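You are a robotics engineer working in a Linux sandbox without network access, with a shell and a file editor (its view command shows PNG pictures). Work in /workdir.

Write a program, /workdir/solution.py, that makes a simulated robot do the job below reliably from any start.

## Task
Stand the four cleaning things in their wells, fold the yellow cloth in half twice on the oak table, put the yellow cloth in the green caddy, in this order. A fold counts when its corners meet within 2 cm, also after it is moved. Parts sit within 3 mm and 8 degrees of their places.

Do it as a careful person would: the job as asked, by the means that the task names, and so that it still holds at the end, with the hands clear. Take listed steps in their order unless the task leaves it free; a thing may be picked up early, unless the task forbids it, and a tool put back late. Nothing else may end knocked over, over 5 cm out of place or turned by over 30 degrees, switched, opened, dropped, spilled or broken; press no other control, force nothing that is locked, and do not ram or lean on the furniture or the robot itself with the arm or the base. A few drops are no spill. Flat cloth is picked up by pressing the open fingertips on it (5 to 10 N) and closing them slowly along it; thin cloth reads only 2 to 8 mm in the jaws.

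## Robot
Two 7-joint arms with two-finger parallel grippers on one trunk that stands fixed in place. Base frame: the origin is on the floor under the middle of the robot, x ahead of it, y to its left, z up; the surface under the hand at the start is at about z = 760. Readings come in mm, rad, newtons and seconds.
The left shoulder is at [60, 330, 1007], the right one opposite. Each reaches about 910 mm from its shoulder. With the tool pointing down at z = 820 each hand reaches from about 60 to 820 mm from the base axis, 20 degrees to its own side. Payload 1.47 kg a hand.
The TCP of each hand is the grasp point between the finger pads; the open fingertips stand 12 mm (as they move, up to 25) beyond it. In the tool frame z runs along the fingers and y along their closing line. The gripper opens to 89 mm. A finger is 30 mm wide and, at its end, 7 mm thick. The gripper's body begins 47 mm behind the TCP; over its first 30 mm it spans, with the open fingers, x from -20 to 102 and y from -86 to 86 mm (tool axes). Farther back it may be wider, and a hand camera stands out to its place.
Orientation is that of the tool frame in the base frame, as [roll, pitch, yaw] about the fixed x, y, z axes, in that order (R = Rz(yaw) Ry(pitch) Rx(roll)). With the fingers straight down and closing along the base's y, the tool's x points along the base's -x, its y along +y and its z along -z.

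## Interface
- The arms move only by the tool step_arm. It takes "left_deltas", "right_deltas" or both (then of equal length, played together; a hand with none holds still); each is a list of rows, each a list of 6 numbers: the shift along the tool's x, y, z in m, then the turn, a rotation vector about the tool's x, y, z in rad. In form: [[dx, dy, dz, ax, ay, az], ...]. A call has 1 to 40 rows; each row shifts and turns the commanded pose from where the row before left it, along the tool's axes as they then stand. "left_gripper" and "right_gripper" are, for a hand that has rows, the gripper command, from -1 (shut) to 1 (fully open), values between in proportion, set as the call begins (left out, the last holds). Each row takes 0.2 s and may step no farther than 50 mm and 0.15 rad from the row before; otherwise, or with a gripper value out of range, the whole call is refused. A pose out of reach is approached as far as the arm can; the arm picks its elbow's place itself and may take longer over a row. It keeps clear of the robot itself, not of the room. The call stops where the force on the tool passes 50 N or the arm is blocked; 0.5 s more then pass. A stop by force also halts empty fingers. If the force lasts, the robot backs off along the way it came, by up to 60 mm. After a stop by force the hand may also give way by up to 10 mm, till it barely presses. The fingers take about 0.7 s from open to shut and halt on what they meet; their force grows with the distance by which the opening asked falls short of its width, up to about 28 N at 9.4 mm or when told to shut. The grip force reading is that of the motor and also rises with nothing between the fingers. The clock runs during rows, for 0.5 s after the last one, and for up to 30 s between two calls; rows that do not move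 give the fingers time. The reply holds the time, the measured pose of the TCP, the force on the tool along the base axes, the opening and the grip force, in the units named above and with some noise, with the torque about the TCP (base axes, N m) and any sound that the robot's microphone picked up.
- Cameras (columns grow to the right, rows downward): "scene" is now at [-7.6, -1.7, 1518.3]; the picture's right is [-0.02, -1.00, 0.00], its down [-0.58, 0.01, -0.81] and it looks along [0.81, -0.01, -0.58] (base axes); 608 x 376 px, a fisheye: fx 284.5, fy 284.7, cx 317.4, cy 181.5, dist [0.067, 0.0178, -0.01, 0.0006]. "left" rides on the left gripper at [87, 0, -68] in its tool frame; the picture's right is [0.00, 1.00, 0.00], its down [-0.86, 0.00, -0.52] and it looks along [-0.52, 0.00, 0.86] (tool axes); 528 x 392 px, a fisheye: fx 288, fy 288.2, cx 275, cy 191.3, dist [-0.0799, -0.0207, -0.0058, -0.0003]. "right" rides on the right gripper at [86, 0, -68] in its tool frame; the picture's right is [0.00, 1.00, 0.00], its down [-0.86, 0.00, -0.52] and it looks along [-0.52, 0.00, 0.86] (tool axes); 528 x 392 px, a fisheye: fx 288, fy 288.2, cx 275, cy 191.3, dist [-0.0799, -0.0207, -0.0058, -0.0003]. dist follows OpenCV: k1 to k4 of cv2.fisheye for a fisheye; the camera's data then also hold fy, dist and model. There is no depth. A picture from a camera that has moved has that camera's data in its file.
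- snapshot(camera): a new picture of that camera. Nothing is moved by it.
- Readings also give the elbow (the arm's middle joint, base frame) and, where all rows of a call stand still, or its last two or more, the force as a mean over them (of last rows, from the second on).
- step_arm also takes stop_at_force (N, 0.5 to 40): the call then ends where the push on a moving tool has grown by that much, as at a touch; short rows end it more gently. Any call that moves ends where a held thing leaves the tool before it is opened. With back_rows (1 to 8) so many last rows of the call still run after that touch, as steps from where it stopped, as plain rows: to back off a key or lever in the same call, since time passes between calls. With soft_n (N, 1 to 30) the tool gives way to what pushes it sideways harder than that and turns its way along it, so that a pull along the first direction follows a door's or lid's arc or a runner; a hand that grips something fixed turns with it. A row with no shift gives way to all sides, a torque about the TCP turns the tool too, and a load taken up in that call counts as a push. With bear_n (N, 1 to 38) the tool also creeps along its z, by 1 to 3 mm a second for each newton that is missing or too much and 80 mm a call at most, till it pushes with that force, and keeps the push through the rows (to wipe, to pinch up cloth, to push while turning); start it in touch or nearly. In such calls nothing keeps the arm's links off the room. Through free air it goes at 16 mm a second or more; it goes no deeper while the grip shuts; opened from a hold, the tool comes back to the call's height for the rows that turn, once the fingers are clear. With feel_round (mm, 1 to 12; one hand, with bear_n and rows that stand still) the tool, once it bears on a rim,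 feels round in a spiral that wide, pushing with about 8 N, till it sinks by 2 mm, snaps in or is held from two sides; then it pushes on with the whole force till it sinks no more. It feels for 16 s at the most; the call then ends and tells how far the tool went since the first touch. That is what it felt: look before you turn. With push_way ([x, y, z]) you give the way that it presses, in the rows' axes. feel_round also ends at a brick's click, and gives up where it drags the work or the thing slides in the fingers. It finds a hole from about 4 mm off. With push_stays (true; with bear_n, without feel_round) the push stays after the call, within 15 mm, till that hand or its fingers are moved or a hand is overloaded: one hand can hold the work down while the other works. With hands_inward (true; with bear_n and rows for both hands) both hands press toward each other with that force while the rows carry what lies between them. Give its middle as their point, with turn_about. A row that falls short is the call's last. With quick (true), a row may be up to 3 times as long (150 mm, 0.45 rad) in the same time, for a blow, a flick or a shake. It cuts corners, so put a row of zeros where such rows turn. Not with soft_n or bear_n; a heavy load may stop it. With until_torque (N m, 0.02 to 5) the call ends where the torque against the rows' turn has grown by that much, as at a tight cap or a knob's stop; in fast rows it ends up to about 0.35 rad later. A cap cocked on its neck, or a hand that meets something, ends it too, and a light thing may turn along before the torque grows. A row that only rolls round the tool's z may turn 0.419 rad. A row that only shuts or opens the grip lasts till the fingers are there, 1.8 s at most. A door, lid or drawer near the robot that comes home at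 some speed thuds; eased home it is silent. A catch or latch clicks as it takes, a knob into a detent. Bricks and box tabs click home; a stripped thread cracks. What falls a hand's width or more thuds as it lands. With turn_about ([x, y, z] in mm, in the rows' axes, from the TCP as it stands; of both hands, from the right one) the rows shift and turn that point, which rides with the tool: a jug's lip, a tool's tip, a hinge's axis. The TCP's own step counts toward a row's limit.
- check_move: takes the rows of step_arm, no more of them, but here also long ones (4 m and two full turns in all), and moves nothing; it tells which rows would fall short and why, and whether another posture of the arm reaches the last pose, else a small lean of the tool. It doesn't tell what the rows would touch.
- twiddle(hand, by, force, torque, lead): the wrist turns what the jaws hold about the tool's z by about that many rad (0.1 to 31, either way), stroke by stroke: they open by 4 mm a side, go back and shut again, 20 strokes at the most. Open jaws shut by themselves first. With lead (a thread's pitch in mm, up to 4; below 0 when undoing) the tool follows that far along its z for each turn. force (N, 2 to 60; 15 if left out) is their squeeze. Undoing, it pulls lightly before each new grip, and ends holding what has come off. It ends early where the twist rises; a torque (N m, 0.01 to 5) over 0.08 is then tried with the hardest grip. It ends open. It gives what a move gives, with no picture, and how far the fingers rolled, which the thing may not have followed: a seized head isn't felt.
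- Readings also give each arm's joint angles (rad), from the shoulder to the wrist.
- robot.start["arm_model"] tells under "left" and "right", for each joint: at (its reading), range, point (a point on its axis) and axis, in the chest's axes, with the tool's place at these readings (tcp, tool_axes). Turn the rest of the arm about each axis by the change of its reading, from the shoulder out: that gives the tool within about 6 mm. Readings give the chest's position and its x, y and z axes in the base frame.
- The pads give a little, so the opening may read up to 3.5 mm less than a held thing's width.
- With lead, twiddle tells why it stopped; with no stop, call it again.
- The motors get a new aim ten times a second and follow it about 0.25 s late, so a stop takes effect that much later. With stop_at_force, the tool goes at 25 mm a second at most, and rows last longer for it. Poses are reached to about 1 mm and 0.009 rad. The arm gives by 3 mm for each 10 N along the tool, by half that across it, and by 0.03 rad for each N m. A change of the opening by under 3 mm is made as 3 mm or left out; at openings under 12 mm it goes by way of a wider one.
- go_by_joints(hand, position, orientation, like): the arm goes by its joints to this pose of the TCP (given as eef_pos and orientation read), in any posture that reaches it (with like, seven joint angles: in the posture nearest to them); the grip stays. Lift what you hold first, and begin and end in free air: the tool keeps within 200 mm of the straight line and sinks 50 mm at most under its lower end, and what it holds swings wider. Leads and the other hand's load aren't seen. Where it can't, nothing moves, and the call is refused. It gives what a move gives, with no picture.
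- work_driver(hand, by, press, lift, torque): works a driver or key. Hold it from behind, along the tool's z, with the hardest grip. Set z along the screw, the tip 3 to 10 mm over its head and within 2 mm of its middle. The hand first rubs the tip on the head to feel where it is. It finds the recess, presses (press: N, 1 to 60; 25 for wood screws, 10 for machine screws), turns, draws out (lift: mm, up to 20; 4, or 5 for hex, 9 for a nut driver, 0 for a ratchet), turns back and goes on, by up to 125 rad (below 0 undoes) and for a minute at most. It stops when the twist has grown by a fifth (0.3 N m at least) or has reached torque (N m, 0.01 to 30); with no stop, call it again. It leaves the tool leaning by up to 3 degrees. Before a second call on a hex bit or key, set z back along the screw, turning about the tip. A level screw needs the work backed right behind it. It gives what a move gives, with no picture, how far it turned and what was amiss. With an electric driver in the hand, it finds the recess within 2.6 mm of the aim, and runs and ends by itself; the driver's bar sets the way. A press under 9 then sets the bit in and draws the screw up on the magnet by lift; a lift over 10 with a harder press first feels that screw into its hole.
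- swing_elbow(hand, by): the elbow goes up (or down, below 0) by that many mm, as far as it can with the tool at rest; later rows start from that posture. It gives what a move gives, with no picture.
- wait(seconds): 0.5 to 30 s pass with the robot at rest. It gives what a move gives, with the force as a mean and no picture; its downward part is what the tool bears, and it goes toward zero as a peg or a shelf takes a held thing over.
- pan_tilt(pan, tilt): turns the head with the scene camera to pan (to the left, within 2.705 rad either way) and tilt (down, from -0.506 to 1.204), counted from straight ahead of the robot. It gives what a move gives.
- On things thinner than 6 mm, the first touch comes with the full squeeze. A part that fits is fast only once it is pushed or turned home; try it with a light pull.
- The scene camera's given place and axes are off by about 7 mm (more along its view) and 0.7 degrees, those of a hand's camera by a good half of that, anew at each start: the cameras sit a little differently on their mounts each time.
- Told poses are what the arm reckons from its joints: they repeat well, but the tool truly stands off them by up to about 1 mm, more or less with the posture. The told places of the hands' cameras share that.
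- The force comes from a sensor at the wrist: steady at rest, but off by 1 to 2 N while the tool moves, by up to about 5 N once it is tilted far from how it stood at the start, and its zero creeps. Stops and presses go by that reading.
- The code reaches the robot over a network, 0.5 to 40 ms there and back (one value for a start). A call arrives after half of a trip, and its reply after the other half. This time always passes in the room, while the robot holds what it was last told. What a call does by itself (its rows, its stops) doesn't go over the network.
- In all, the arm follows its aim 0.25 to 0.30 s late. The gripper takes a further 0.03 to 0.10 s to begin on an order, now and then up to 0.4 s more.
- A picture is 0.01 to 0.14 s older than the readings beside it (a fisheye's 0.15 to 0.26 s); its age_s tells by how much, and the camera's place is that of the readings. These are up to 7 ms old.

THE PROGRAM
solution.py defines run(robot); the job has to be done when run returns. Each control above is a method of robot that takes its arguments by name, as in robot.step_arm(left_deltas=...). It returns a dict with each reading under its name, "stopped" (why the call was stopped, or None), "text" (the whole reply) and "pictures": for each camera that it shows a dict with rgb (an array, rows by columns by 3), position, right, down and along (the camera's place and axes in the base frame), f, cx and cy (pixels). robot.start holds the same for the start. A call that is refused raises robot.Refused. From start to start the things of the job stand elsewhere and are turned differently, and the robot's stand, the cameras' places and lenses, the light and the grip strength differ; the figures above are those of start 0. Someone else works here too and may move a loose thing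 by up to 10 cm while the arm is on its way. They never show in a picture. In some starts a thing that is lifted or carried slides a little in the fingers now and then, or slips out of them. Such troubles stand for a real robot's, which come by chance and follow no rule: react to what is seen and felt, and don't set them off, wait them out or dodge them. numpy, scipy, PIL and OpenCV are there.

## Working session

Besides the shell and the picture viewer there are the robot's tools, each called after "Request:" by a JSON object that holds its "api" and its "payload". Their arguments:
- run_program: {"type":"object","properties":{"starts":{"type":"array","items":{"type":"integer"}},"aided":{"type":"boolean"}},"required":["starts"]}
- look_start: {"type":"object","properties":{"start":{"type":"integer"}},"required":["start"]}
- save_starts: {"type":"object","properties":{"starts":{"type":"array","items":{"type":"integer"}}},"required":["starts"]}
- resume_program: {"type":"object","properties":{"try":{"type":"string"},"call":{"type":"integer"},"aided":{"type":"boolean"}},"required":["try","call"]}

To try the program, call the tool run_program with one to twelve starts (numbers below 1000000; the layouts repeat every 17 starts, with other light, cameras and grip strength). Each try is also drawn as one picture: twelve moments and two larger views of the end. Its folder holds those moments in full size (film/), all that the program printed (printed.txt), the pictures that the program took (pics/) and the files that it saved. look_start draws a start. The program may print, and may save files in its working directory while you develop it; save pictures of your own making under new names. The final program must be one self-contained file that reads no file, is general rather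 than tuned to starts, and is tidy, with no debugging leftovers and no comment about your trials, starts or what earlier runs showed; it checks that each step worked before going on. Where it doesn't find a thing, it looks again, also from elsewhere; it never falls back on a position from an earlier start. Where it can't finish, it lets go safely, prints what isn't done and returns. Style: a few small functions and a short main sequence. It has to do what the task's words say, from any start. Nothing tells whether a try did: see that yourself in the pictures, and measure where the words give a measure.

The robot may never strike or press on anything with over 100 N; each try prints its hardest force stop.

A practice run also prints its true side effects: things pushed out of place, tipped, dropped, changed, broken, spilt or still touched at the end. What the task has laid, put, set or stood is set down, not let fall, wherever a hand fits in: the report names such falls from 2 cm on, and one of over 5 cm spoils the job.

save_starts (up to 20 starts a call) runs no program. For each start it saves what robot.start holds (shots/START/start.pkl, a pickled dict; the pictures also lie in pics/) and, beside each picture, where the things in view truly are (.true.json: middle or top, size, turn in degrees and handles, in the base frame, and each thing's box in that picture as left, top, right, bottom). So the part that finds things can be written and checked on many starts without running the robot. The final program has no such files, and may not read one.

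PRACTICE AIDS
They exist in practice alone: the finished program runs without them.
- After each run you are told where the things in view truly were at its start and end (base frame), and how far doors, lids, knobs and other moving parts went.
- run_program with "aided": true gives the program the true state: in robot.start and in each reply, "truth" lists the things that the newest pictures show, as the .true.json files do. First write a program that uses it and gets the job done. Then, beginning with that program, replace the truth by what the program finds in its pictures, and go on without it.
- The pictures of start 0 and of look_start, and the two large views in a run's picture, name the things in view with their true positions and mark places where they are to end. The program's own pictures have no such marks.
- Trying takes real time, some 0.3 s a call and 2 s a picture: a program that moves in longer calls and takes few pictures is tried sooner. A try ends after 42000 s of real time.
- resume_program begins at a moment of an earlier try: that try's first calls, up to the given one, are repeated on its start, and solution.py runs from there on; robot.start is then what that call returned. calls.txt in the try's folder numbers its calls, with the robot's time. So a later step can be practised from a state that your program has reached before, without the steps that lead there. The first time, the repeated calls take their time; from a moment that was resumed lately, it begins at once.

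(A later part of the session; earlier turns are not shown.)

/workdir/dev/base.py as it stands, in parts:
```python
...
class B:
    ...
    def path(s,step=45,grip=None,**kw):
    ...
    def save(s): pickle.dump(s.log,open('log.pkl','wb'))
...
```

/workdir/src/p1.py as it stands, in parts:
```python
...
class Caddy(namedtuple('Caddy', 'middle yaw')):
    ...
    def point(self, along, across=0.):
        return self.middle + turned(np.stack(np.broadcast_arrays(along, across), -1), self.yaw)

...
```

```bash
cd /workdir && cat src/p5.py src/p6.py
```

```text
# ---------------------------------------------------------------- handling the cloth

LEG = 116.5  # the cloth that is left on either side of a pinch at its middle
INSET = 52  # from the corners of the folded cloth to a grip on its faces


def tips_at(hand, xy, height, yaw, lean=(0, 0), limit=620):
    """The pose with the shut fingertips at this height over the table."""
    return reaching(hand, at_height(xy, TABLE + height), yaw, lean, (0, 0, TIP), limit)


def tips_of(q):
    return q[:3] + TIP * tool_axes(q)[:, 2]


def setback(opening):
    """How far open fingertips stand behind shut ones."""
    return np.interp(opening, [35, 44, 67, 89], [0, .9, 4.9, 12])


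def cloth_lane(bench):
    """The y of the middle of the bare lane, as near to both arms as can be, in which the cloth is worked."""
    rim = bench.caddy.point(*np.meshgrid([-126, 126], [-96, 96]))[..., 1].min()
    left = min(-60, rim - 22, *(bench.caddy.well(item)[1] - 100 for item in ITEMS))
    for y in np.arange(left - SIDE / 2, -450, -4):
        if np.sum(abs(bench.bare - y) < SIDE / 2 + 16) >= SIDE / 2 + 15:
            return y
    raise Failed('there is no room to spread the cloth')


def overlook(bench):
    """Looks down on the cloth with the right hand and returns its outline."""
    for aside in ((0, 0), (0, 0), (0, 0), (0, -200), (150, 0), (-100, 100)):
        centre = np.add(bench.cloth, aside)
        bench.arms.move({RIGHT: viewpoint(RIGHT, centre - [62, 0], 1160, -pi)}, opening=0)
        bench.view = bench.arms.look(RIGHT)
        outline = outline_in(bench.view, centre)
        if outline is not None:
            bench.cloth = middle_of(outline)
            if norm((bench.cloth - centre) * [1, .3]) < 35:
                return outline
    raise Failed('the cloth is not to be seen')


def press_level(arms, hands, force):
    """Presses the open fingers down and tips each hand till both of its fingers bear alike."""
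    def twist(hand):
        return tool_axes(arms.pose(hand))[:, 0] @ arms.read(hand, 'torque')
    free = {hand: twist(hand) for hand in hands}
    arms.stay(hands, 5, bear_n=force)
    for _ in range(3):
        uneven = {hand: twist(hand) - free[hand] for hand in hands}
        if all(abs(uneven[hand]) < .07 and arms.read(hand, 'contact_force')[2] > force / 2 for hand in hands):
            break
        arms.step({hand: [[0, 0, 0, .07 * uneven[hand], 0, 0], [0] * 6, [0] * 6] for hand in hands}, bear_n=force)


def slide(arms, start, yaw, way, opening=76):
    """Presses the right hand's open fingers on the cloth and slides it along a way of places and turns."""
    down = tips_at(RIGHT, start, 7 - setback(opening), yaw, limit=640)
    arms.move({RIGHT: tips_at(RIGHT, start, 70, yaw)}, {RIGHT: down}, opening=opening)
    press_level(arms, [RIGHT], 6)
    q = arms.pose(RIGHT)
    arms.attempt(*({RIGHT: q + [*(xy - start), 0, turn, 0, 0]} for xy, turn in way), stride=20, bear_n=6)
    arms.lift([RIGHT], 70)


def pinch_place(hand, xy, yaw, opening, limit=640):
    """The pose with both open fingertips on the table, leaning about the closing line if the arm needs it."""
    outward = heading(yaw) * np.sign(heading(yaw) @ (xy - SHOULDER[hand][:2]))
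    for lean in np.arange(0, .6, .02):
        q = tips_at(hand, xy + min(8, 80 * lean) * outward, 15 * np.sin(lean) - setback(opening), yaw, lean * outward, 999)
        if stretch_of(hand, raised(q, 12)) < limit:
            break
    return q


def pinch(arms, places, opening):
    """Pinches up a ridge of cloth at each hand's place and tells whether all hands hold one."""
    hands = list(places)
    arms.move({hand: reaching(hand, q[:3] + [0, 0, 60], q[3], q[4:], limit=642) for hand, q in places.items()}, opening=opening)
    arms.move({hand: raised(q, 7) for hand, q in places.items()})
    press_level(arms, hands, 8)
    arms.stay(hands, 2, bear_n=8, opening=0)
    arms.attempt({hand: raised(arms.pose(hand), 12) for hand in hands})
    return all(1.5 < arms.read(hand, 'grip_width') < 7 for hand in hands)


def unpinch(arms, hands, opening, onward=0):
    """Opens the fingers while they press on the cloth, which draws its ridge flat."""
    count = int(np.ceil(opening / 18))
    arms.stay(hands, 4, bear_n=7)
    for k in range(count):
        rows = {hand: [[*tool_axes(arms.pose(hand))[0] * onward / count / 3000, 0, 0, 0]] * 3 for hand in hands}
        arms.step(rows, opening=opening * (k + 1) / count, bear_n=7)
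    arms.lift(hands, 50, stride=25)


def draw_taut(arms, holding_at, span):
    """Parts the hands, which hold the cloth between them, till it pulls. Returns a span just short of that."""
    def tension():
        return (arms.read(RIGHT, 'contact_force') - arms.read(LEFT, 'contact_force'))[1] / 2
    slack = tension()
    for span in np.arange(span + 7, SIDE + 20, 7):
        arms.move(holding_at(span))
        if tension() > slack + .6:
            return span - 5.5
    raise Failed('the cloth has slipped from a hand')


def fetch_heap(bench):
    """Slides the heap till the left hand can reach its corner. Returns its outline."""
    for _ in range(4):
        outline = overlook(bench)
        corners = heap_corners(outline)
        shift = np.minimum([bench.edge + 180, bench.lane + 110] - corners[LEFT], [0, 200])
        if norm(corners[LEFT] - [30, 0] - SHOULDER[LEFT][:2]) < 725 or norm(shift) < 45:
            break
        corner, along = side_from(outline, corners[LEFT], 1)
        start = corner + 70 * along + 52 * turned(along, pi / 2)
        slide(bench.arms, start, wrap(angle(along), -1.5 * pi), [(start + shift, 0)], 60)
    return outline


def bare_corners(bench, outline):
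    """Draws the heap's corners out from under pleats that lie next to them. Returns its outline."""
    for hand in BOTH * 2:
        corner = heap_corners(outline)[hand]
        if is_pleated(bench.view, outline, corner, WAY[hand]):
            along = bend_of(outline, corner, -WAY[hand], 44)[1]
            out = np.maximum(corner - 40 * along, [bench.edge + 12, -np.inf])
            slide(bench.arms, corner + 2 * along, angle(along) - pi, [(out, 0)], 0)
            outline = overlook(bench)
    return outline


def take_corner(arms, hand, outline):
    """Pinches the side of the cloth next to a corner and tells whether that worked."""
    way, straight = WAY[hand], ACROSS if hand == LEFT else -pi / 2

    def place(inward, opening):
        yaw = straight + wrap(angle(along) - pi)
        return pinch_place(hand, corner + inward * along + 5 * turned(along, way * pi / 2), yaw, opening)
    corner, along = side_from(outline, heap_corners(outline)[hand], way)
    for inward, opening in ((29, 42), (44, 50), (58, 50), (36, 56)):
        q = place(inward, opening)
        arms.move({hand: reaching(hand, q[:3] + [0, 0, 110], q[3], q[4:], limit=642)}, opening=opening)
        outline = outline_in(arms.look(hand), corner)
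        if outline is None or norm(outline - corner, axis=1).min() > 30:
            return False
        near = outline[norm(outline - corner, axis=1) < 36]
        corner, along = side_from(outline, outermost(near, angle(along) - way * .75 * pi), way)
        if pinch(arms, {hand: place(inward, opening)}, opening):
            return True
        unpinch(arms, [hand], opening + 6)
    return False


def take_corners(bench):
    """Takes the heap by the two corners of its open hem."""
    arms = bench.arms
    for _ in range(3):
        outline = bare_corners(bench, fetch_heap(bench))
        arms.park(RIGHT)
        if take_corner(arms, LEFT, outline):
            q = arms.pose(LEFT)
            arms.move({LEFT: tips_at(LEFT, tips_of(q)[:2], 25, q[3], -.5 * heading(q[3]))})
            if take_corner(arms, RIGHT, outline):
                return
            arms.move({LEFT: q})
            unpinch(arms, [LEFT], 48)
        arms.park(LEFT)
    raise Failed('its corners cannot be pinched')


def spread(bench):
    """Takes the heap up by two corners and draws it flat onto the table over the front edge."""
    arms = bench.arms

    def holding_at(x, span, height):
        lean = .15 * (height > 20)
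        return {LEFT: tips_at(LEFT, (bench.edge + x, bench.lane + span / 2), height, ACROSS, (0, -lean)),
                RIGHT: tips_at(RIGHT, (bench.edge + x, bench.lane - span / 2), height, -pi / 2, (0, lean))}
    bench.lane = cloth_lane(bench)
    take_corners(bench)
    arms.lift(BOTH, 90, stride=30)
    arms.move(holding_at(60, 245, 285), stride=30)
    span = draw_taut(arms, lambda span: holding_at(60, span, 285), 245)
    arms.move(*(holding_at(x, span, height) for x, height in ((-50, 285), (-50, 90), (60, 35), (230, 22))), stride=35)
    arms.move(holding_at(238, span, 7), stride=12)
    unpinch(arms, BOTH, 36, 11)
    bench.cloth = (bench.edge + 135, bench.lane)
    arms.park(LEFT)


def pinch_middles(bench, opening, thickness, slack):
    """Pinches both sides of the flat cloth and tells whether each pinch is at the middle of its side."""
    def leg(hand):
        tips = tips_of(arms.pose(hand))[:2]
        near = outline_in(arms.look(hand), tips - LEG * onward, 70)
        return 0 if near is None else (tips - outermost(near, WAY[hand] * .75 * pi)) @ onward
    arms, outline, places = bench.arms, overlook(bench), {}
    corners, onward = near_corners(bench.view, outline)
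    if abs(norm(corners[LEFT] - corners[RIGHT]) - SIDE) > 30:
        raise Failed('the cloth does not lie flat')
    for hand in BOTH:
        outward, rest = turned(onward, WAY[hand] * pi / 2), SIDE / 2 + .7 - (outline - corners[hand]) @ onward
        middle = outermost((outline + np.outer(rest, onward))[abs(rest) < 1], angle(outward))
        places[hand] = pinch_place(hand, middle - 9 * outward, ACROSS + angle(onward), opening, 646)
    held = pinch(arms, places, opening) and arms.read(LEFT, 'grip_width') > thickness
    return held and all(abs(leg(hand) - LEG) < slack for hand in BOTH)


def flatten(bench):
    """Undoes the pinches at the middles, only ever pulling at the near half, which a push would pleat."""
    arms = bench.arms
    reach = [x for x in range(41) if stretch_of(LEFT, arms.pose(LEFT) + [x, 0, 0, 0, 0, 0]) < 644]
    unpinch(arms, BOTH, 80, max(reach, default=0))
    arms.park(LEFT)
    outline = overlook(bench)
    corners, onward = near_corners(bench.view, outline)
    starts = {hand: corners[hand] + turned((30, -14 * WAY[hand]), angle(onward)) for hand in BOTH}
    for height in (60, 8):
        arms.move({hand: tips_at(hand, starts[hand], height, ACROSS, limit=640) for hand in BOTH}, opening=0)
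    arms.stay(BOTH, 6, bear_n=6)
    arms.attempt({hand: arms.pose(hand) + [bench.edge - 16 - corners[hand][0], 0, 0, 0, 0, 0] for hand in BOTH}, stride=8, bear_n=6)
    arms.lift(BOTH, 60)
    arms.park(LEFT)


def fold_once(bench):
    """Lifts the flat cloth by the middles of its sides, so that it hangs double, and lays it down.

    A thick, double ridge in the left hand is tried for first: it leaves a stiff crease that carries the next fold.
    The corners are dragged along the table before the rest comes down, so that none is tucked under.
    """
    arms = bench.arms

    def holding_at(x, span, height):
        return {hand: tips_at(hand, (bench.edge + x, bench.lane + side * span / 2), height, ACROSS)
                for hand, side in zip(BOTH, (1, -1))}
    for opening, thickness, slack in ((69, 3.05, 5.5), (71, 3.05, 5.5), (67, 3.05, 5.5), (73, 3.05, 7.5), (69, 1.5, 7.5)):
        if pinch_middles(bench, opening, thickness, slack):
            break
        flatten(bench)
    else:
        raise Failed('its middle cannot be pinched')
    arms.move(holding_at(170, 252, 160), stride=25)
    span = draw_taut(arms, lambda span: holding_at(170, span, 160), 252)
    for x, height in ((195, 128), (160, 107), (135, 104), (110, 101)):
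        arms.move(holding_at(x, span, height), stride=12)
    arms.move(holding_at(80, span, 55), holding_at(45, span, 8), stride=20)
    arms.stay(BOTH, opening=25)
    arms.lift(BOTH, 70, stride=25)
    bench.cloth = (bench.edge + 100, bench.lane)
    arms.park(LEFT)


def check_fold(outline, size):
    """Makes sure that the cloth is of the size that its folds should have left, and returns its box."""
    box = outline is not None and box_of(outline)
    if not box or abs(box.size - size).max() > 30:
        raise Failed('the corners do not meet')
    return box


def turn_to_edge(bench, overhang, size):
    """Gives the folded cloth a quarter turn and slides its near end over the table's edge."""
    box = check_fold(overlook(bench), size)
    length, turn = box.size[1] - 8, pi / 2 - box.yaw
    clear = np.array([bench.edge + length / 2 - 3, min(box.middle[1], bench.lane + SIDE / 2 - .56 * length - 5)])
    bench.cloth = np.array([bench.edge + length / 2 - overhang, bench.lane + 65])
    slide(bench.arms, box.middle, box.yaw - pi,
          [((box.middle + 2 * clear) / 3, .2 * turn), (clear, .45 * turn), (clear, turn), (bench.cloth, turn)])


def square_up(bench, overhang):
    """Slides the folded cloth till it overhangs the table squarely. Returns its near left corner."""
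    for attempt in range(6):
        outline = overlook(bench)
        box, corner = box_of(outline), left_corner(outline, -1)
        excess = bench.edge - overhang - outline[abs(outline[:, 1] - corner[1] + 28) < 20, 0].min()
        if abs(excess) < 4 + attempt / 2 and abs(box.yaw) < .06 + .02 * attempt:
            return corner
        slide(bench.arms, box.middle, box.yaw - pi / 2, [(box.middle + [excess + np.clip(excess, -4, 4), 0], -1.1 * box.yaw)])
    raise Failed('it cannot be brought to the edge')


def swing_of(bench):
    """How far the left hand has to point to the right to reach the cloth at the table's edge."""
    return np.clip((bench.lane + 225) / 400, -.35, 0)


def pitched(bench, x, y, height, pitch):
    """The left hand by its fingertips, pitched down from level, with its closing line in the x-z plane."""
    level = tool_axes(pose((0, 0, 0), ACROSS + swing_of(bench), pi / 2 * heading(swing_of(bench))))
    axes = Rotation.from_rotvec([0, pitch, 0]).as_matrix() @ level
    return {LEFT: pose_of([x, y, TABLE + height] - TIP * axes[:, 2], axes, ACROSS)}


def scoop(bench, overhang, thickness):
    """Grips the overhanging end of the folded cloth by its faces, with all of its layers.

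    The overhang has to let a finger under without drooping. Returns the grip's x and y and its depth.
    """
    arms, x = bench.arms, bench.edge + 4.5 + 15 * swing_of(bench)
    for more in (0, 4, -3, 2):
        corner = square_up(bench, overhang + more)
        y = corner[1] - INSET
        way_in = [{LEFT: reaching(LEFT, (x - 25, y + 60, 960), ACROSS)}, pitched(bench, x - 50, y, 120, .45),
                  pitched(bench, x - 50, y, -2.5, .35), pitched(bench, x, y, -2.5, .35)]
        arms.park(RIGHT)
        arms.move(way_in[0], opening=50)
        arms.move(*way_in[1:], stride=30)
        arms.move(pitched(bench, x, y, 21.5, .35), stride=12)
        arms.stay([LEFT], opening=0)
        if arms.read(LEFT, 'grip_width') > thickness:
            return x, y, x - corner[0] + 2
        arms.stay([LEFT], opening=50)
        arms.move(*way_in[::-1], stride=20)
        arms.park(LEFT)
        slide(arms, bench.cloth, -pi / 2, [(bench.cloth + [30, 0], 0)])
    raise Failed('its layers cannot be gripped')


def smooth_flap(bench):
    """Turns back a flap that lies on the folded cloth: one finger pins the cloth, the other one opens into the flap."""
    arms, way = bench.arms, heading(-1.08)
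    for inward in ((92, 62), (100, 52)):
        outline = overlook(bench)
        if not has_flap(bench.view, outline):
            return
        start = outermost(outline, .25 * pi) - inward
        arms.move(*({RIGHT: tips_at(RIGHT, start, height, angle(way) - pi / 2)} for height in (60, 10)))
        arms.stay([RIGHT], 6, bear_n=3)
        for opening in range(11, 89, 11):
            shift = at_height(5.5 * way, setback(opening - 11) - setback(opening)) @ tool_axes(arms.pose(RIGHT))
            arms.step({RIGHT: [[*shift / 1000, 0, 0, 0], [0] * 6]}, opening=opening, bear_n=3)
        arms.lift([RIGHT], 60, stride=25)


def fold_again(bench):
    """Carries the near end of the folded strip over onto its far end."""
    arms = bench.arms
    turn_to_edge(bench, 26, (SIDE / 2, SIDE))
    x, y, depth = scoop(bench, 25, 2.2)

    def stretch(back):
        return stretch_of(LEFT, pitched(bench, x + SIDE - back - 28 - 2 * depth, y, 20, 1.5)[LEFT])
    back = next((back for back in range(0, 70, 5) if stretch(back) < 625), 70)
    way = [(-back / 2, 35, .55), (-back - 15, 55, .7)] if back else []
    way += [(-back - 20 * (back > 0), 85, 1), (10 - back, 120, 1.3), (60 - back, 125, 1.5)]
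    arms.move(*(pitched(bench, x + on, y, height, pitch) for on, height, pitch in way), stride=20)
    outline = outline_in(arms.look(LEFT), (x + 120, y))
    if outline is None or arms.read(LEFT, 'grip_width') < 1.2:
        raise Failed('it has slipped from the jaws')
    far = left_corner(outline, 1)
    x, y = far - [depth + 8.5, INSET + 6]
    arms.move(*(pitched(bench, x - short, y, height, 1.5) for short, height in ((55, 100), (15, 55), (0, 20))), stride=15)
    arms.stay([LEFT], opening=36)
    arms.move(pitched(bench, x + 8, y, 65, 1.4), stride=12)
    bench.cloth = far - SIDE / 4
    arms.park(LEFT)
    smooth_flap(bench)


def lay_in_tray(bench):
    """Lays the hanging cloth into the tray, turned over, so that it cannot curl under. Returns the hand's yaw."""
    def laying(on, height, lean):
        way = heading(yaw - pi / 2)
        return {LEFT: tips_at(LEFT, tray + on * way + (SIDE / 4 - INSET) * heading(yaw), TRAY - TABLE + height, yaw, -lean * way, 640)}
    arms = bench.arms
    for _ in range(3):
        arms.move({LEFT: tips_at(LEFT, bench.caddy.middle - [120, 160], 285, ACROSS)}, stride=30)
        if not bench.follow_caddy(arms.look(LEFT), 0):
            break
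    tray = bench.caddy.point(29)
    yaw = wrap(bench.caddy.yaw, azimuth(LEFT, tray) - pi - .4, pi)
    arms.move(laying(-66, 280, 0), stride=30)
    arms.move(laying(-66, 170, 0), laying(-66, 118, .2), laying(-35, 90, .4), laying(-5, 62, .5),
              laying(23, 36, .45), laying(43, 11, .35), stride=18)
    arms.stay([LEFT], opening=22)
    arms.move(laying(57, 26, .35), laying(69, 55, .35), laying(69, 170, .2), stride=15)
    return yaw


def check_tray(bench):
    """Makes sure that the cloth lies folded in the tray, and returns its outline."""
    outline = outline_in(bench.look_at_caddy(), bench.caddy.point(29), 130, TRAY + 6)
    if norm(check_fold(outline, SIDE / 2).middle - bench.caddy.point(29)) > 35:
        raise Failed('it does not lie in the tray')
    return outline


def stroke_corners(arms, corner, yaw):
    """Strokes the corners of the cloth in the tray outward and pats them down."""
    over, *stroke = ({LEFT: tips_at(LEFT, corner + turned(inward, yaw), TRAY - TABLE + height, yaw, limit=640)}
                     for inward, height in (((-42, 34), 140), ((-42, 34), 20), ((-17, 11), 11)))
    arms.move(over, stride=30)
    arms.move(*stroke, stride=10)
    arms.stay([LEFT], 5, bear_n=3)
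    arms.lift([LEFT], 140, stride=25)


def put_in_caddy(bench):
    """Takes the folded cloth by its open side, next to its corners, and lays it into the caddy."""
    turn_to_edge(bench, 23, SIDE / 2)
    x, y, _ = scoop(bench, 23, 3.8)
    bench.arms.move(*(pitched(bench, x + on, y, height, pitch)
                      for on, height, pitch in ((5, 60, .7), (35, 130, 1.2), (55, 200, 1.4))), stride=25)
    yaw = lay_in_tray(bench)
    stroke_corners(bench.arms, outermost(check_tray(bench), yaw - pi / 4), yaw)
    check_tray(bench)


# ---------------------------------------------------------------- the job

STEPS = (('finding the things', Bench.look_over),
         ('standing the cleaning things in their wells', stand_items),
         ('spreading the cloth', spread),
         ('the first fold', fold_once),
         ('the second fold', fold_again),
         ('putting the cloth in the caddy', put_in_caddy))


def let_go(bench):
    """Sets down on the table whatever the hands still hold, and lifts them."""
    arms = bench.arms
    poses = {hand: arms.pose(hand) for hand in BOTH
             if arms.read(hand, 'grip_width') > 1.2 and arms.read(hand, 'gripper_force') > 12}
    if poses:
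        inward = max(max(0, bench.edge + 40 - q[0]) * (q[2] > CRUISE) for q in poses.values())
        over = {hand: q + [inward, 0, 0, 0, 0, 0] for hand, q in poses.items()}
        arms.attempt(over)
        arms.attempt({hand: raised(q, TABLE + 8 - tips_of(q)[2]) for hand, q in over.items()}, stride=15, stop_at_force=4)
        arms.stay(poses, opening=55)
    for hand in BOTH:
        arms.attempt({hand: raised(arms.pose(hand), max(0, 980 - arms.pose(hand)[2]))})


def run(robot):
    bench = Bench(Arms(robot))
    for k, (_, step) in enumerate(STEPS):
        try:
            step(bench)
        except (Failed, robot.Refused) as trouble:
            print(f'Not done: {", ".join(name for name, _ in STEPS[k:])} ({trouble}).')
            let_go(bench)
            return
    print('Done.')
```

```bash
cd /workdir && cat dev/un.py dev/sheet84.py dev/off.py; ls runs | tail -30; ls runs/094_start201 runs/094_start201/pics | head -120
```

```text
# views of an unaided run: tcp from the camera's data
exec(open('/workdir/dev/off.py').read())
def load(f,opening=0,mount=None):
    d=json.load(open(f[:-4]+'.json')); d['rgb']=cv2.imread(f)[...,::-1].copy(); v=View(d,opening)
    C=np.array([[0,1,0],[-.857,0,-.515],[-.515,0,.857]]).T; A=v.axes@C.T
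    v.tool=A; v.tcp=v.place-A@CAMERA; v.raw=d['rgb']
    return v.corrected(mount) if mount is not None else v
def files(d): return [f for f in sorted(glob.glob(d+'/pics/*.png')) if not os.path.basename(f).startswith('000')]
def mounts(d):
    c=d+'/mounts.json'
    if not os.path.exists(c):
        F=files(d)[:8]; json.dump([fit_mount([load(f) for f in F if h in os.path.basename(f)],(640,SHOULDER[h][1]*.9)).tolist() for h in BOTH],open(c,'w'))
    return dict(zip(BOTH,map(np.array,json.load(open(c)))))
def pic(d,n,opening=0):
    f=glob.glob(f'{d}/pics/{n:03d}_*.png')[0]; return load(f,opening,mounts(d)['left' if 'left' in f else 'right'])
import sys,glob,os
from PIL import Image, ImageDraw
for s in sys.argv[1:]:
    fs=sorted(glob.glob(f'runs/{s}/pics/*.png'))
    fs=[f for f in fs if 'scene' not in f][10:]
    w,h=211,157; cols=8
    rows=(len(fs)+cols-1)//cols
    im=Image.new('RGB',(w*cols,h*rows))
    d=ImageDraw.Draw(im)
    for i,f in enumerate(fs):
        im.paste(Image.open(f).convert('RGB').resize((w,h)),((i%cols)*w,(i//cols)*h))
        d.text(((i%cols)*w+3,(i//cols)*h+3),os.path.basename(f)[:-4],fill=(255,255,0))
    im.save(f'/tmp/sheet{s[-3:]}.png'); print(s,len(fs),im.size)
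import sys,glob,json,re,os; sys.path.insert(0,'/workdir')
exec(''.join(open(f).read() for f in sorted(glob.glob('/workdir/src/p?.py'))))
R=lambda x:None if x is None else np.round(x,1).tolist()
def pics(folder,mounts=None,keep=lambda p:True):
    P=json.load(open(folder+'/pics.json')); F=[f for f in sorted(glob.glob(folder+'/pics/*.png')) if not os.path.basename(f).startswith('000')]
    M=mounts or [np.array(json.loads(m)) for m in re.findall(r'fit_mount -> (\[.*?\])',open(folder+'/log.txt').read())]
    for p,f in zip(P,F[len(F)-len(P):]):
        if not keep(p): continue
        d=json.load(open(f[:-4]+'.json')); d['rgb']=cv2.imread(f)[...,::-1].copy(); p['raw']=View(d,p['state'][p['cam']+'_grip_width']); p['file']=f; p['rgb']=d['rgb']
        p['view']=p['raw'].corrected(M[BOTH.index(p['cam'])]) if M else p['raw']
    return [p for p in P if 'view' in p]
def crop(p,centre,r=110,z=2,pts=(),gain=1.6,text=''):
    im=cv2.resize(np.uint8(np.clip(p['rgb']*gain,0,255)),None,fx=z,fy=z,interpolation=cv2.INTER_CUBIC)
    for Q in pts:
        for q in p['view'].pixels(Q): cv2.circle(im,tuple((q*z+(z-1)/2+.5).astype(int)),0,(0,255,255),-1)
    u=np.clip(p['view'].pixels(np.array(centre,float)),0,[527,391]); u=(u*z).astype(int); im=cv2.copyMakeBorder(im,r*z,r*z,r*z,r*z,0)[u[1]:u[1]+2*r*z,u[0]:u[0]+2*r*z].copy()
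    cv2.putText(im,text,(3,14),0,.5,(255,255,0)); return im
def sheet(ims,cols,out='v/a.png'):
    ims=ims+[0*ims[0]]*(-len(ims)%cols); cv2.imwrite(out,np.vstack([np.hstack(ims[i:i+cols]) for i in range(0,len(ims),cols)])[...,::-1])
def nearest_item(p):
    q=np.array(p['state']['left_eef_pos']); return min(ITEMS,key=lambda i:norm(np.array(p['truth'][i.name]['centre'])[:2]-q[:2]))
def later(d): return [p for p in pics(d) if 'survey' not in p['where']]
091_start16
091_start2
091_start3
091_start4
091_start6
091_start9
093_start1
093_start10
093_start12
093_start16
093_start23
093_start26
093_start4
093_start5
093_start6
093_start7
093_start8
093_start9
094_start199
094_start200
094_start201
094_start202
094_start203
094_start204
094_start205
094_start206
094_start207
094_start208
094_start209
094_start210
runs/094_start201:
calls.txt
film
film.png
pics
printed.txt
solution.py

runs/094_start201/pics:
000_left.json
000_left.png
000_right.json
000_right.png
000_scene.json
000_scene.png
004_left.json
004_left.png
007_right.json
007_right.png
010_left.json
010_left.png
012_right.json
012_right.png
016_left.json
016_left.png
018_right.json
018_right.png
022_left.json
022_left.png
024_right.json
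024_right.png
033_left.json
033_left.png
039_left.json
039_left.png
044_left.json
044_left.png
048_left.json
048_left.png
055_left.json
055_left.png
059_left.json
059_left.png
065_left.json
065_left.png
070_left.json
070_left.png
073_left.json
073_left.png
081_left.json
081_left.png
084_left.json
084_left.png
090_left.json
090_left.png
096_left.json
096_left.png
099_left.json
099_left.png
103_left.json
103_left.png
106_left.json
106_left.png
110_left.json
110_left.png
114_left.json
114_left.png
117_left.json
117_left.png
121_left.json
121_left.png
124_left.json
124_left.png
130_left.json
130_left.png
134_left.json
134_left.png
138_left.json
138_left.png
145_left.json
145_left.png
148_left.json
148_left.png
152_left.json
152_left.png
155_left.json
155_left.png
158_left.json
158_left.png
174_left.json
174_left.png
177_left.json
177_left.png
181_left.json
181_left.png
184_left.json
184_left.png
200_left.json
200_left.png
203_left.json
203_left.png
207_left.json
207_left.png
210_left.json
210_left.png
213_left.json
213_left.png
217_left.json
217_left.png
220_left.json
220_left.png
235_left.json
235_left.png
238_left.json
238_left.png
242_left.json
242_left.png
245_left.json
245_left.png
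262_left.json
```

```bash
cd /workdir && cat > dev/sheetc.py <<'E'
import sys,glob,os
from PIL import Image, ImageDraw
d,first=sys.argv[1],int(sys.argv[2]); w=int(sys.argv[3]) if len(sys.argv)>3 else 400; cols=int(sys.argv[4]) if len(sys.argv)>4 else 4
fs=[f for f in sorted(glob.glob(f'runs/{d}/pics/*.png')) if 'scene' not in f and int(os.path.basename(f)[:3])>=first]
if len(sys.argv)>5: fs=[f for f in fs if int(os.path.basename(f)[:3])<=int(sys.argv[5])]
h=w*392//528; rows=(len(fs)+cols-1)//cols
im=Image.new('RGB',(w*cols,h*rows)); dr=ImageDraw.Draw(im)
for i,f in enumerate(fs):
    im.paste(Image.open(f).convert('RGB').resize((w,h)).point(lambda v:min(255,int(v*1.3))),((i%cols)*w,(i//cols)*h)); dr.text(((i%cols)*w+3,(i//cols)*h+3),os.path.basename(f)[:-4],fill=(255,255,0))
im.save('v/a.png'); print(len(fs),im.size)
E
for s in 201 202 204; do ls runs/094_start$s/pics/*.png | xargs -n1 basename | tail -32 | tr '\n' ' '; echo; done; python3 dev/sheetc.py 094_start201 280 400 4; tail -30 runs/094_start201/calls.txt | cut -c1-200
```

```text
217_left.png 220_left.png 235_left.png 238_left.png 242_left.png 245_left.png 262_left.png 265_left.png 268_left.png 271_left.png 275_left.png 278_left.png 281_left.png 286_left.png 291_left.png 294_left.png 300_left.png 306_right.png 314_right.png 317_right.png 322_left.png 333_right.png 359_right.png 369_left.png 371_right.png 390_right.png 399_right.png 406_right.png 417_left.png 425_right.png 440_right.png 454_right.png 
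083_left.png 089_left.png 093_left.png 100_left.png 104_left.png 110_left.png 114_left.png 118_left.png 125_left.png 129_left.png 134_left.png 139_left.png 142_left.png 149_left.png 155_right.png 160_left.png 172_right.png 197_right.png 206_left.png 208_right.png 228_right.png 237_right.png 247_left.png 255_right.png 258_right.png 266_right.png 286_right.png 294_right.png 298_right.png 308_left.png 316_left.png 324_left.png 
065_left.png 070_left.png 073_left.png 080_left.png 084_left.png 090_left.png 095_left.png 098_left.png 105_left.png 109_left.png 115_left.png 119_left.png 123_left.png 130_left.png 136_right.png 144_right.png 147_right.png 155_right.png 161_left.png 172_right.png 199_right.png 208_left.png 210_right.png 229_right.png 237_right.png 247_left.png 256_right.png 259_right.png 266_right.png 277_left.png 285_left.png 293_left.png 
20 (1600, 1480)
381 651.2 s step_arm
382 653.0 s step_arm
383 654.0 s step_arm
384 654.9 s step_arm
385 655.9 s step_arm
386 656.9 s step_arm
387 657.8 s step_arm
388 658.8 s step_arm
389 659.8 s step_arm
390 660.8 s step_arm
391 661.9 s step_arm
392 663.7 s step_arm
393 664.7 s wait
394 664.8 s snapshot
395 667.0 s step_arm
396 668.8 s step_arm
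397 669.7 s step_arm
398 670.7 s step_arm
399 671.7 s step_arm
400 672.7 s step_arm
401 673.6 s step_arm
402 674.6 s step_arm
403 675.6 s step_arm
404 676.5 s step_arm
405 677.9 s step_arm
406 679.6 s step_arm
407 680.7 s wait
408 680.7 s snapshot
409 681.5 s step_arm
410 682.3 s step_arm
```

View /workdir/v/a.png

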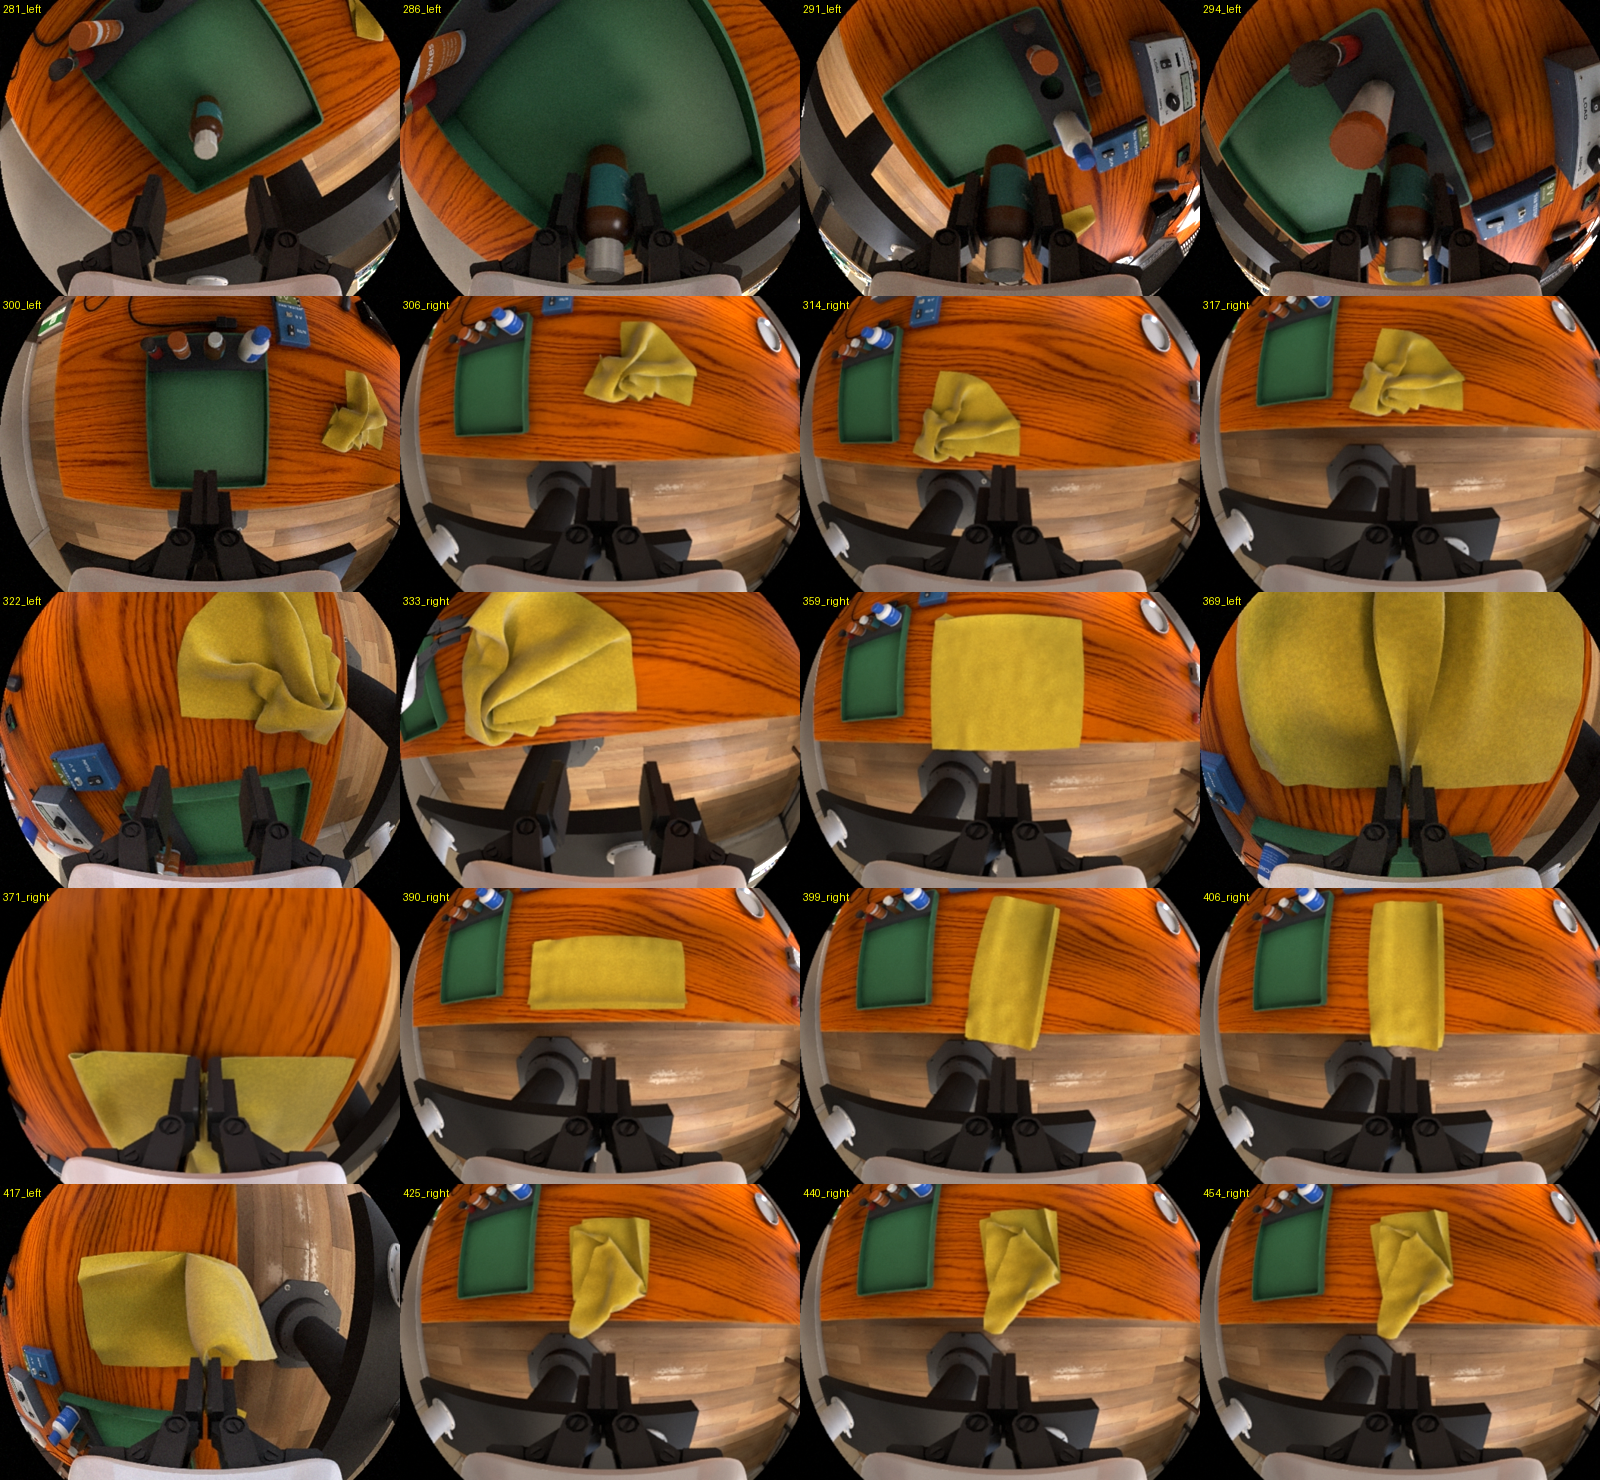

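```bash
cd /workdir && python3 dev/sheetc.py 094_start202 197 400 4; cp v/a.png v/b.png; python3 dev/sheetc.py 094_start204 199 400 4; cat dev/mkres.py mkr.sh dev/res.py mk.sh; cat dev/m4.py
```

```text
15 (1600, 1184)
12 (1600, 888)
import sys,re,json,glob
# table of bench states for resumes, keyed by robot time
T={}
for a in sys.argv[1:]:
    d,c=a.split(':'); L=open(f'runs/{d}/log.txt').read()
    t=float([l.split()[1] for l in open(f'runs/{d}/calls.txt') if l.split()[0]==c][0])
    M=[json.loads(m) for m in re.findall(r'fit_mount -> (\[.*?\])',L)]; lane=float(re.search(r'cloth_lane -> (\S+)',L)[1])
    exec(open('dev/off.py').read()); P=pics('runs/'+d); V=[p['view'] for p in P[:8]]
    tr=[p for p in P if p['call']<=int(c)+4][-1]['truth']; cd=tr['green caddy']
    T[t]=dict(mounts=M,lane=lane,edge=float(front_edge(V)),caddy=(cd['centre'][:2],float(np.radians(cd['yaw']))),cloth=tr['yellow cloth']['centre'][:2])
open('dev/res.py','w').write(f'''_RES={T!r}
def _bench(robot):
    r=_RES[min(_RES,key=lambda t:abs(t-robot.start['t']))]; b=Bench(Arms(robot)); b.arms.mounts=dict(zip(BOTH,map(np.array,r['mounts'])))
    b.lane,b.edge,b.cloth,b.caddy=r['lane'],r['edge'],np.array(r['cloth']),Caddy(np.array(r['caddy'][0]),r['caddy'][1]); b.bare=np.arange(-700,100,2.)
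    log('fit_mount ->',r['mounts'][0]); log('fit_mount ->',r['mounts'][1]); log('cloth_lane ->',b.lane); return b
''')
print(T)
#!/bin/bash
# usage: mkr.sh main 'extra code' : build for a resume
cd /workdir; cat src/p?.py dev/shim.py dev/m4.py dev/res.py dev/$1.py > solution.py; echo "$2" >> solution.py
python -c "import ast;ast.parse(open('solution.py').read())" && wc -l solution.py
_RES={390.3: {'mounts': [[4.74, 4.67, -4.03, -0.91, -0.32, 2.17], [-1.97, -0.83, 0.88, -0.05, 1.85, 0.48]], 'lane': -221.3, 'edge': 433.5, 'caddy': ([561.0, 137.0], 1.2915436464758039), 'cloth': [572.0, 164.0]}, 435.4: {'mounts': [[0.87, -3.7, -2.34, -0.37, -1.01, 1.87], [2.67, 1.16, -9.59, 0.39, 0.18, -0.54]], 'lane': -252.9, 'edge': 433.5, 'caddy': ([572.0, 46.0], -1.5184364492350666), 'cloth': [569.0, 13.0]}, 496.6: {'mounts': [[-1.28, 1.28, -4.84, 0.11, 1.17, -1.41], [0.93, -2.84, -8.84, -1.82, -0.8, -0.19]], 'lane': -206.0, 'edge': 433.5, 'caddy': ([557.0, 246.0], -1.53588974175501), 'cloth': [558.0, 217.0]}, 394.5: {'mounts': [[5.38, -1.88, -6.65, 1.21, -0.19, 0.6], [0.3, 0.46, 1.76, 1.39, 1.83, 1.01]], 'lane': -206.0, 'edge': 336.5, 'caddy': ([455.0, 161.0], -1.5882496193148399), 'cloth': [465.0, 129.0]}}
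def _bench(robot):
    r=_RES[min(_RES,key=lambda t:abs(t-robot.start['t']))]; b=Bench(Arms(robot)); b.arms.mounts=dict(zip(BOTH,map(np.array,r['mounts'])))
    b.lane,b.edge,b.cloth,b.caddy=r['lane'],r['edge'],np.array(r['cloth']),Caddy(np.array(r['caddy'][0]),r['caddy'][1]); b.bare=np.arange(-700,100,2.)
    log('fit_mount ->',r['mounts'][0]); log('fit_mount ->',r['mounts'][1]); log('cloth_lane ->',b.lane); return b
#!/bin/bash
# usage: mk.sh [dev main]
cd /workdir
if [ -z "$1" ]; then cat src/p?.py > solution.py; else cat src/p?.py dev/shim.py dev/$1.py > solution.py; fi
python -c "import ast;ast.parse(open('solution.py').read())" && wc -l solution.py
_CLOTH=('overlook','fetch_heap','take_corner','pinch','spread','fold_once','square_up','scoop','fold_again','put_in_caddy','draw_taut','slide','pinch_middles','smooth_flap','flatten','check_tray')
_watch('fit_mount','pick_item','insert_item','in_well','stand_items','fetch_heap','is_pleated','pinch','pinch_middles','spread','fold_once','square_up','scoop','fold_again','put_in_caddy','draw_taut','slide','cloth_lane','check_fold','let_go','has_flap','smooth_flap','flatten','check_tray')
STEPS=tuple((n,globals().get(f.__name__,f)) for n,f in STEPS)
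if globals().get('_NOITEMS'): STEPS=STEPS[:1]+STEPS[2:]
_r0=_r
def _r(x):
    if isinstance(x,np.ndarray) and x.size>12: return '.'
    if isinstance(x,np.bool_): return bool(x)
    return _r0(x)
_tr=_truth
def _truth(n,a):
    t=_tr('overlook',a) if n=='put_in_caddy' else _tr(n,a)
    return t+(['w',_S['s']['left_grip_width'],_S['s']['right_grip_width']] if n in('pinch','scoop','draw_taut') else [])
_p=pinch
def pinch(arms,places,*w):
    o0=np.array(_T['yellow cloth']['own_corners'])[:,:2]
    r=_p(arms,places,*w)
    if len(places)==2:
        o=np.array(_T['yellow cloth']['own_corners'])[:,:2]; L=[]
        for h,i in((LEFT,0),(RIGHT,1)):
            q=arms.pose(h); e=heading(q[3]+pi/2); e*=np.sign(e[0]); L+=[(tips_of(q)[:2]-o[i])@e]
        log('   legs',L,'aim',[(tips_of(places[h])[:2]-o0[i])@-heading(places[h][3]+pi/2) for i,h in enumerate(BOTH)],'act',[(tips_of(arms.pose(h))[:2]-o0[i])@-heading(places[h][3]+pi/2) for i,h in enumerate(BOTH)])
    return r
_st=Arms.stay
def _stay(self,hands,count=1,**o):
    r=_st(self,hands,count,**o)
    if o=={'opening':0}: log('   shut',self.read(LEFT,'grip_width'),self.read(LEFT,'gripper_force'))
    return r
Arms.stay=_stay
_fc=Bench.follow_caddy
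def _follow(self,*a):
    r=_fc(self,*a); t=_T.get('green caddy')
    if t and (r or self.view is not None): log('   follow',r,self.caddy.middle-t['centre'][:2],wrap(self.caddy.yaw-np.radians(t['yaw'])))
    return r
Bench.follow_caddy=_follow
_run=run
def _body(robot):
    _run(robot); log('FINAL',*_tr('overlook',[]),_tr('caddy',[]))
def run(robot): _main(robot,_body)
_mv2=Arms.move
def _move2(self,*g,**o):
    r=_mv2(self,*g,**o)
    if any(f.name=='lay_in_tray' for f in traceback.extract_stack()):
        log('   lay',_T['green caddy']['centre'][:2],_T['green caddy']['yaw'],self.read(LEFT,'contact_force'))
        if o.get('stride')==18: self.look(LEFT)
    return r
Arms.move=_move2
```

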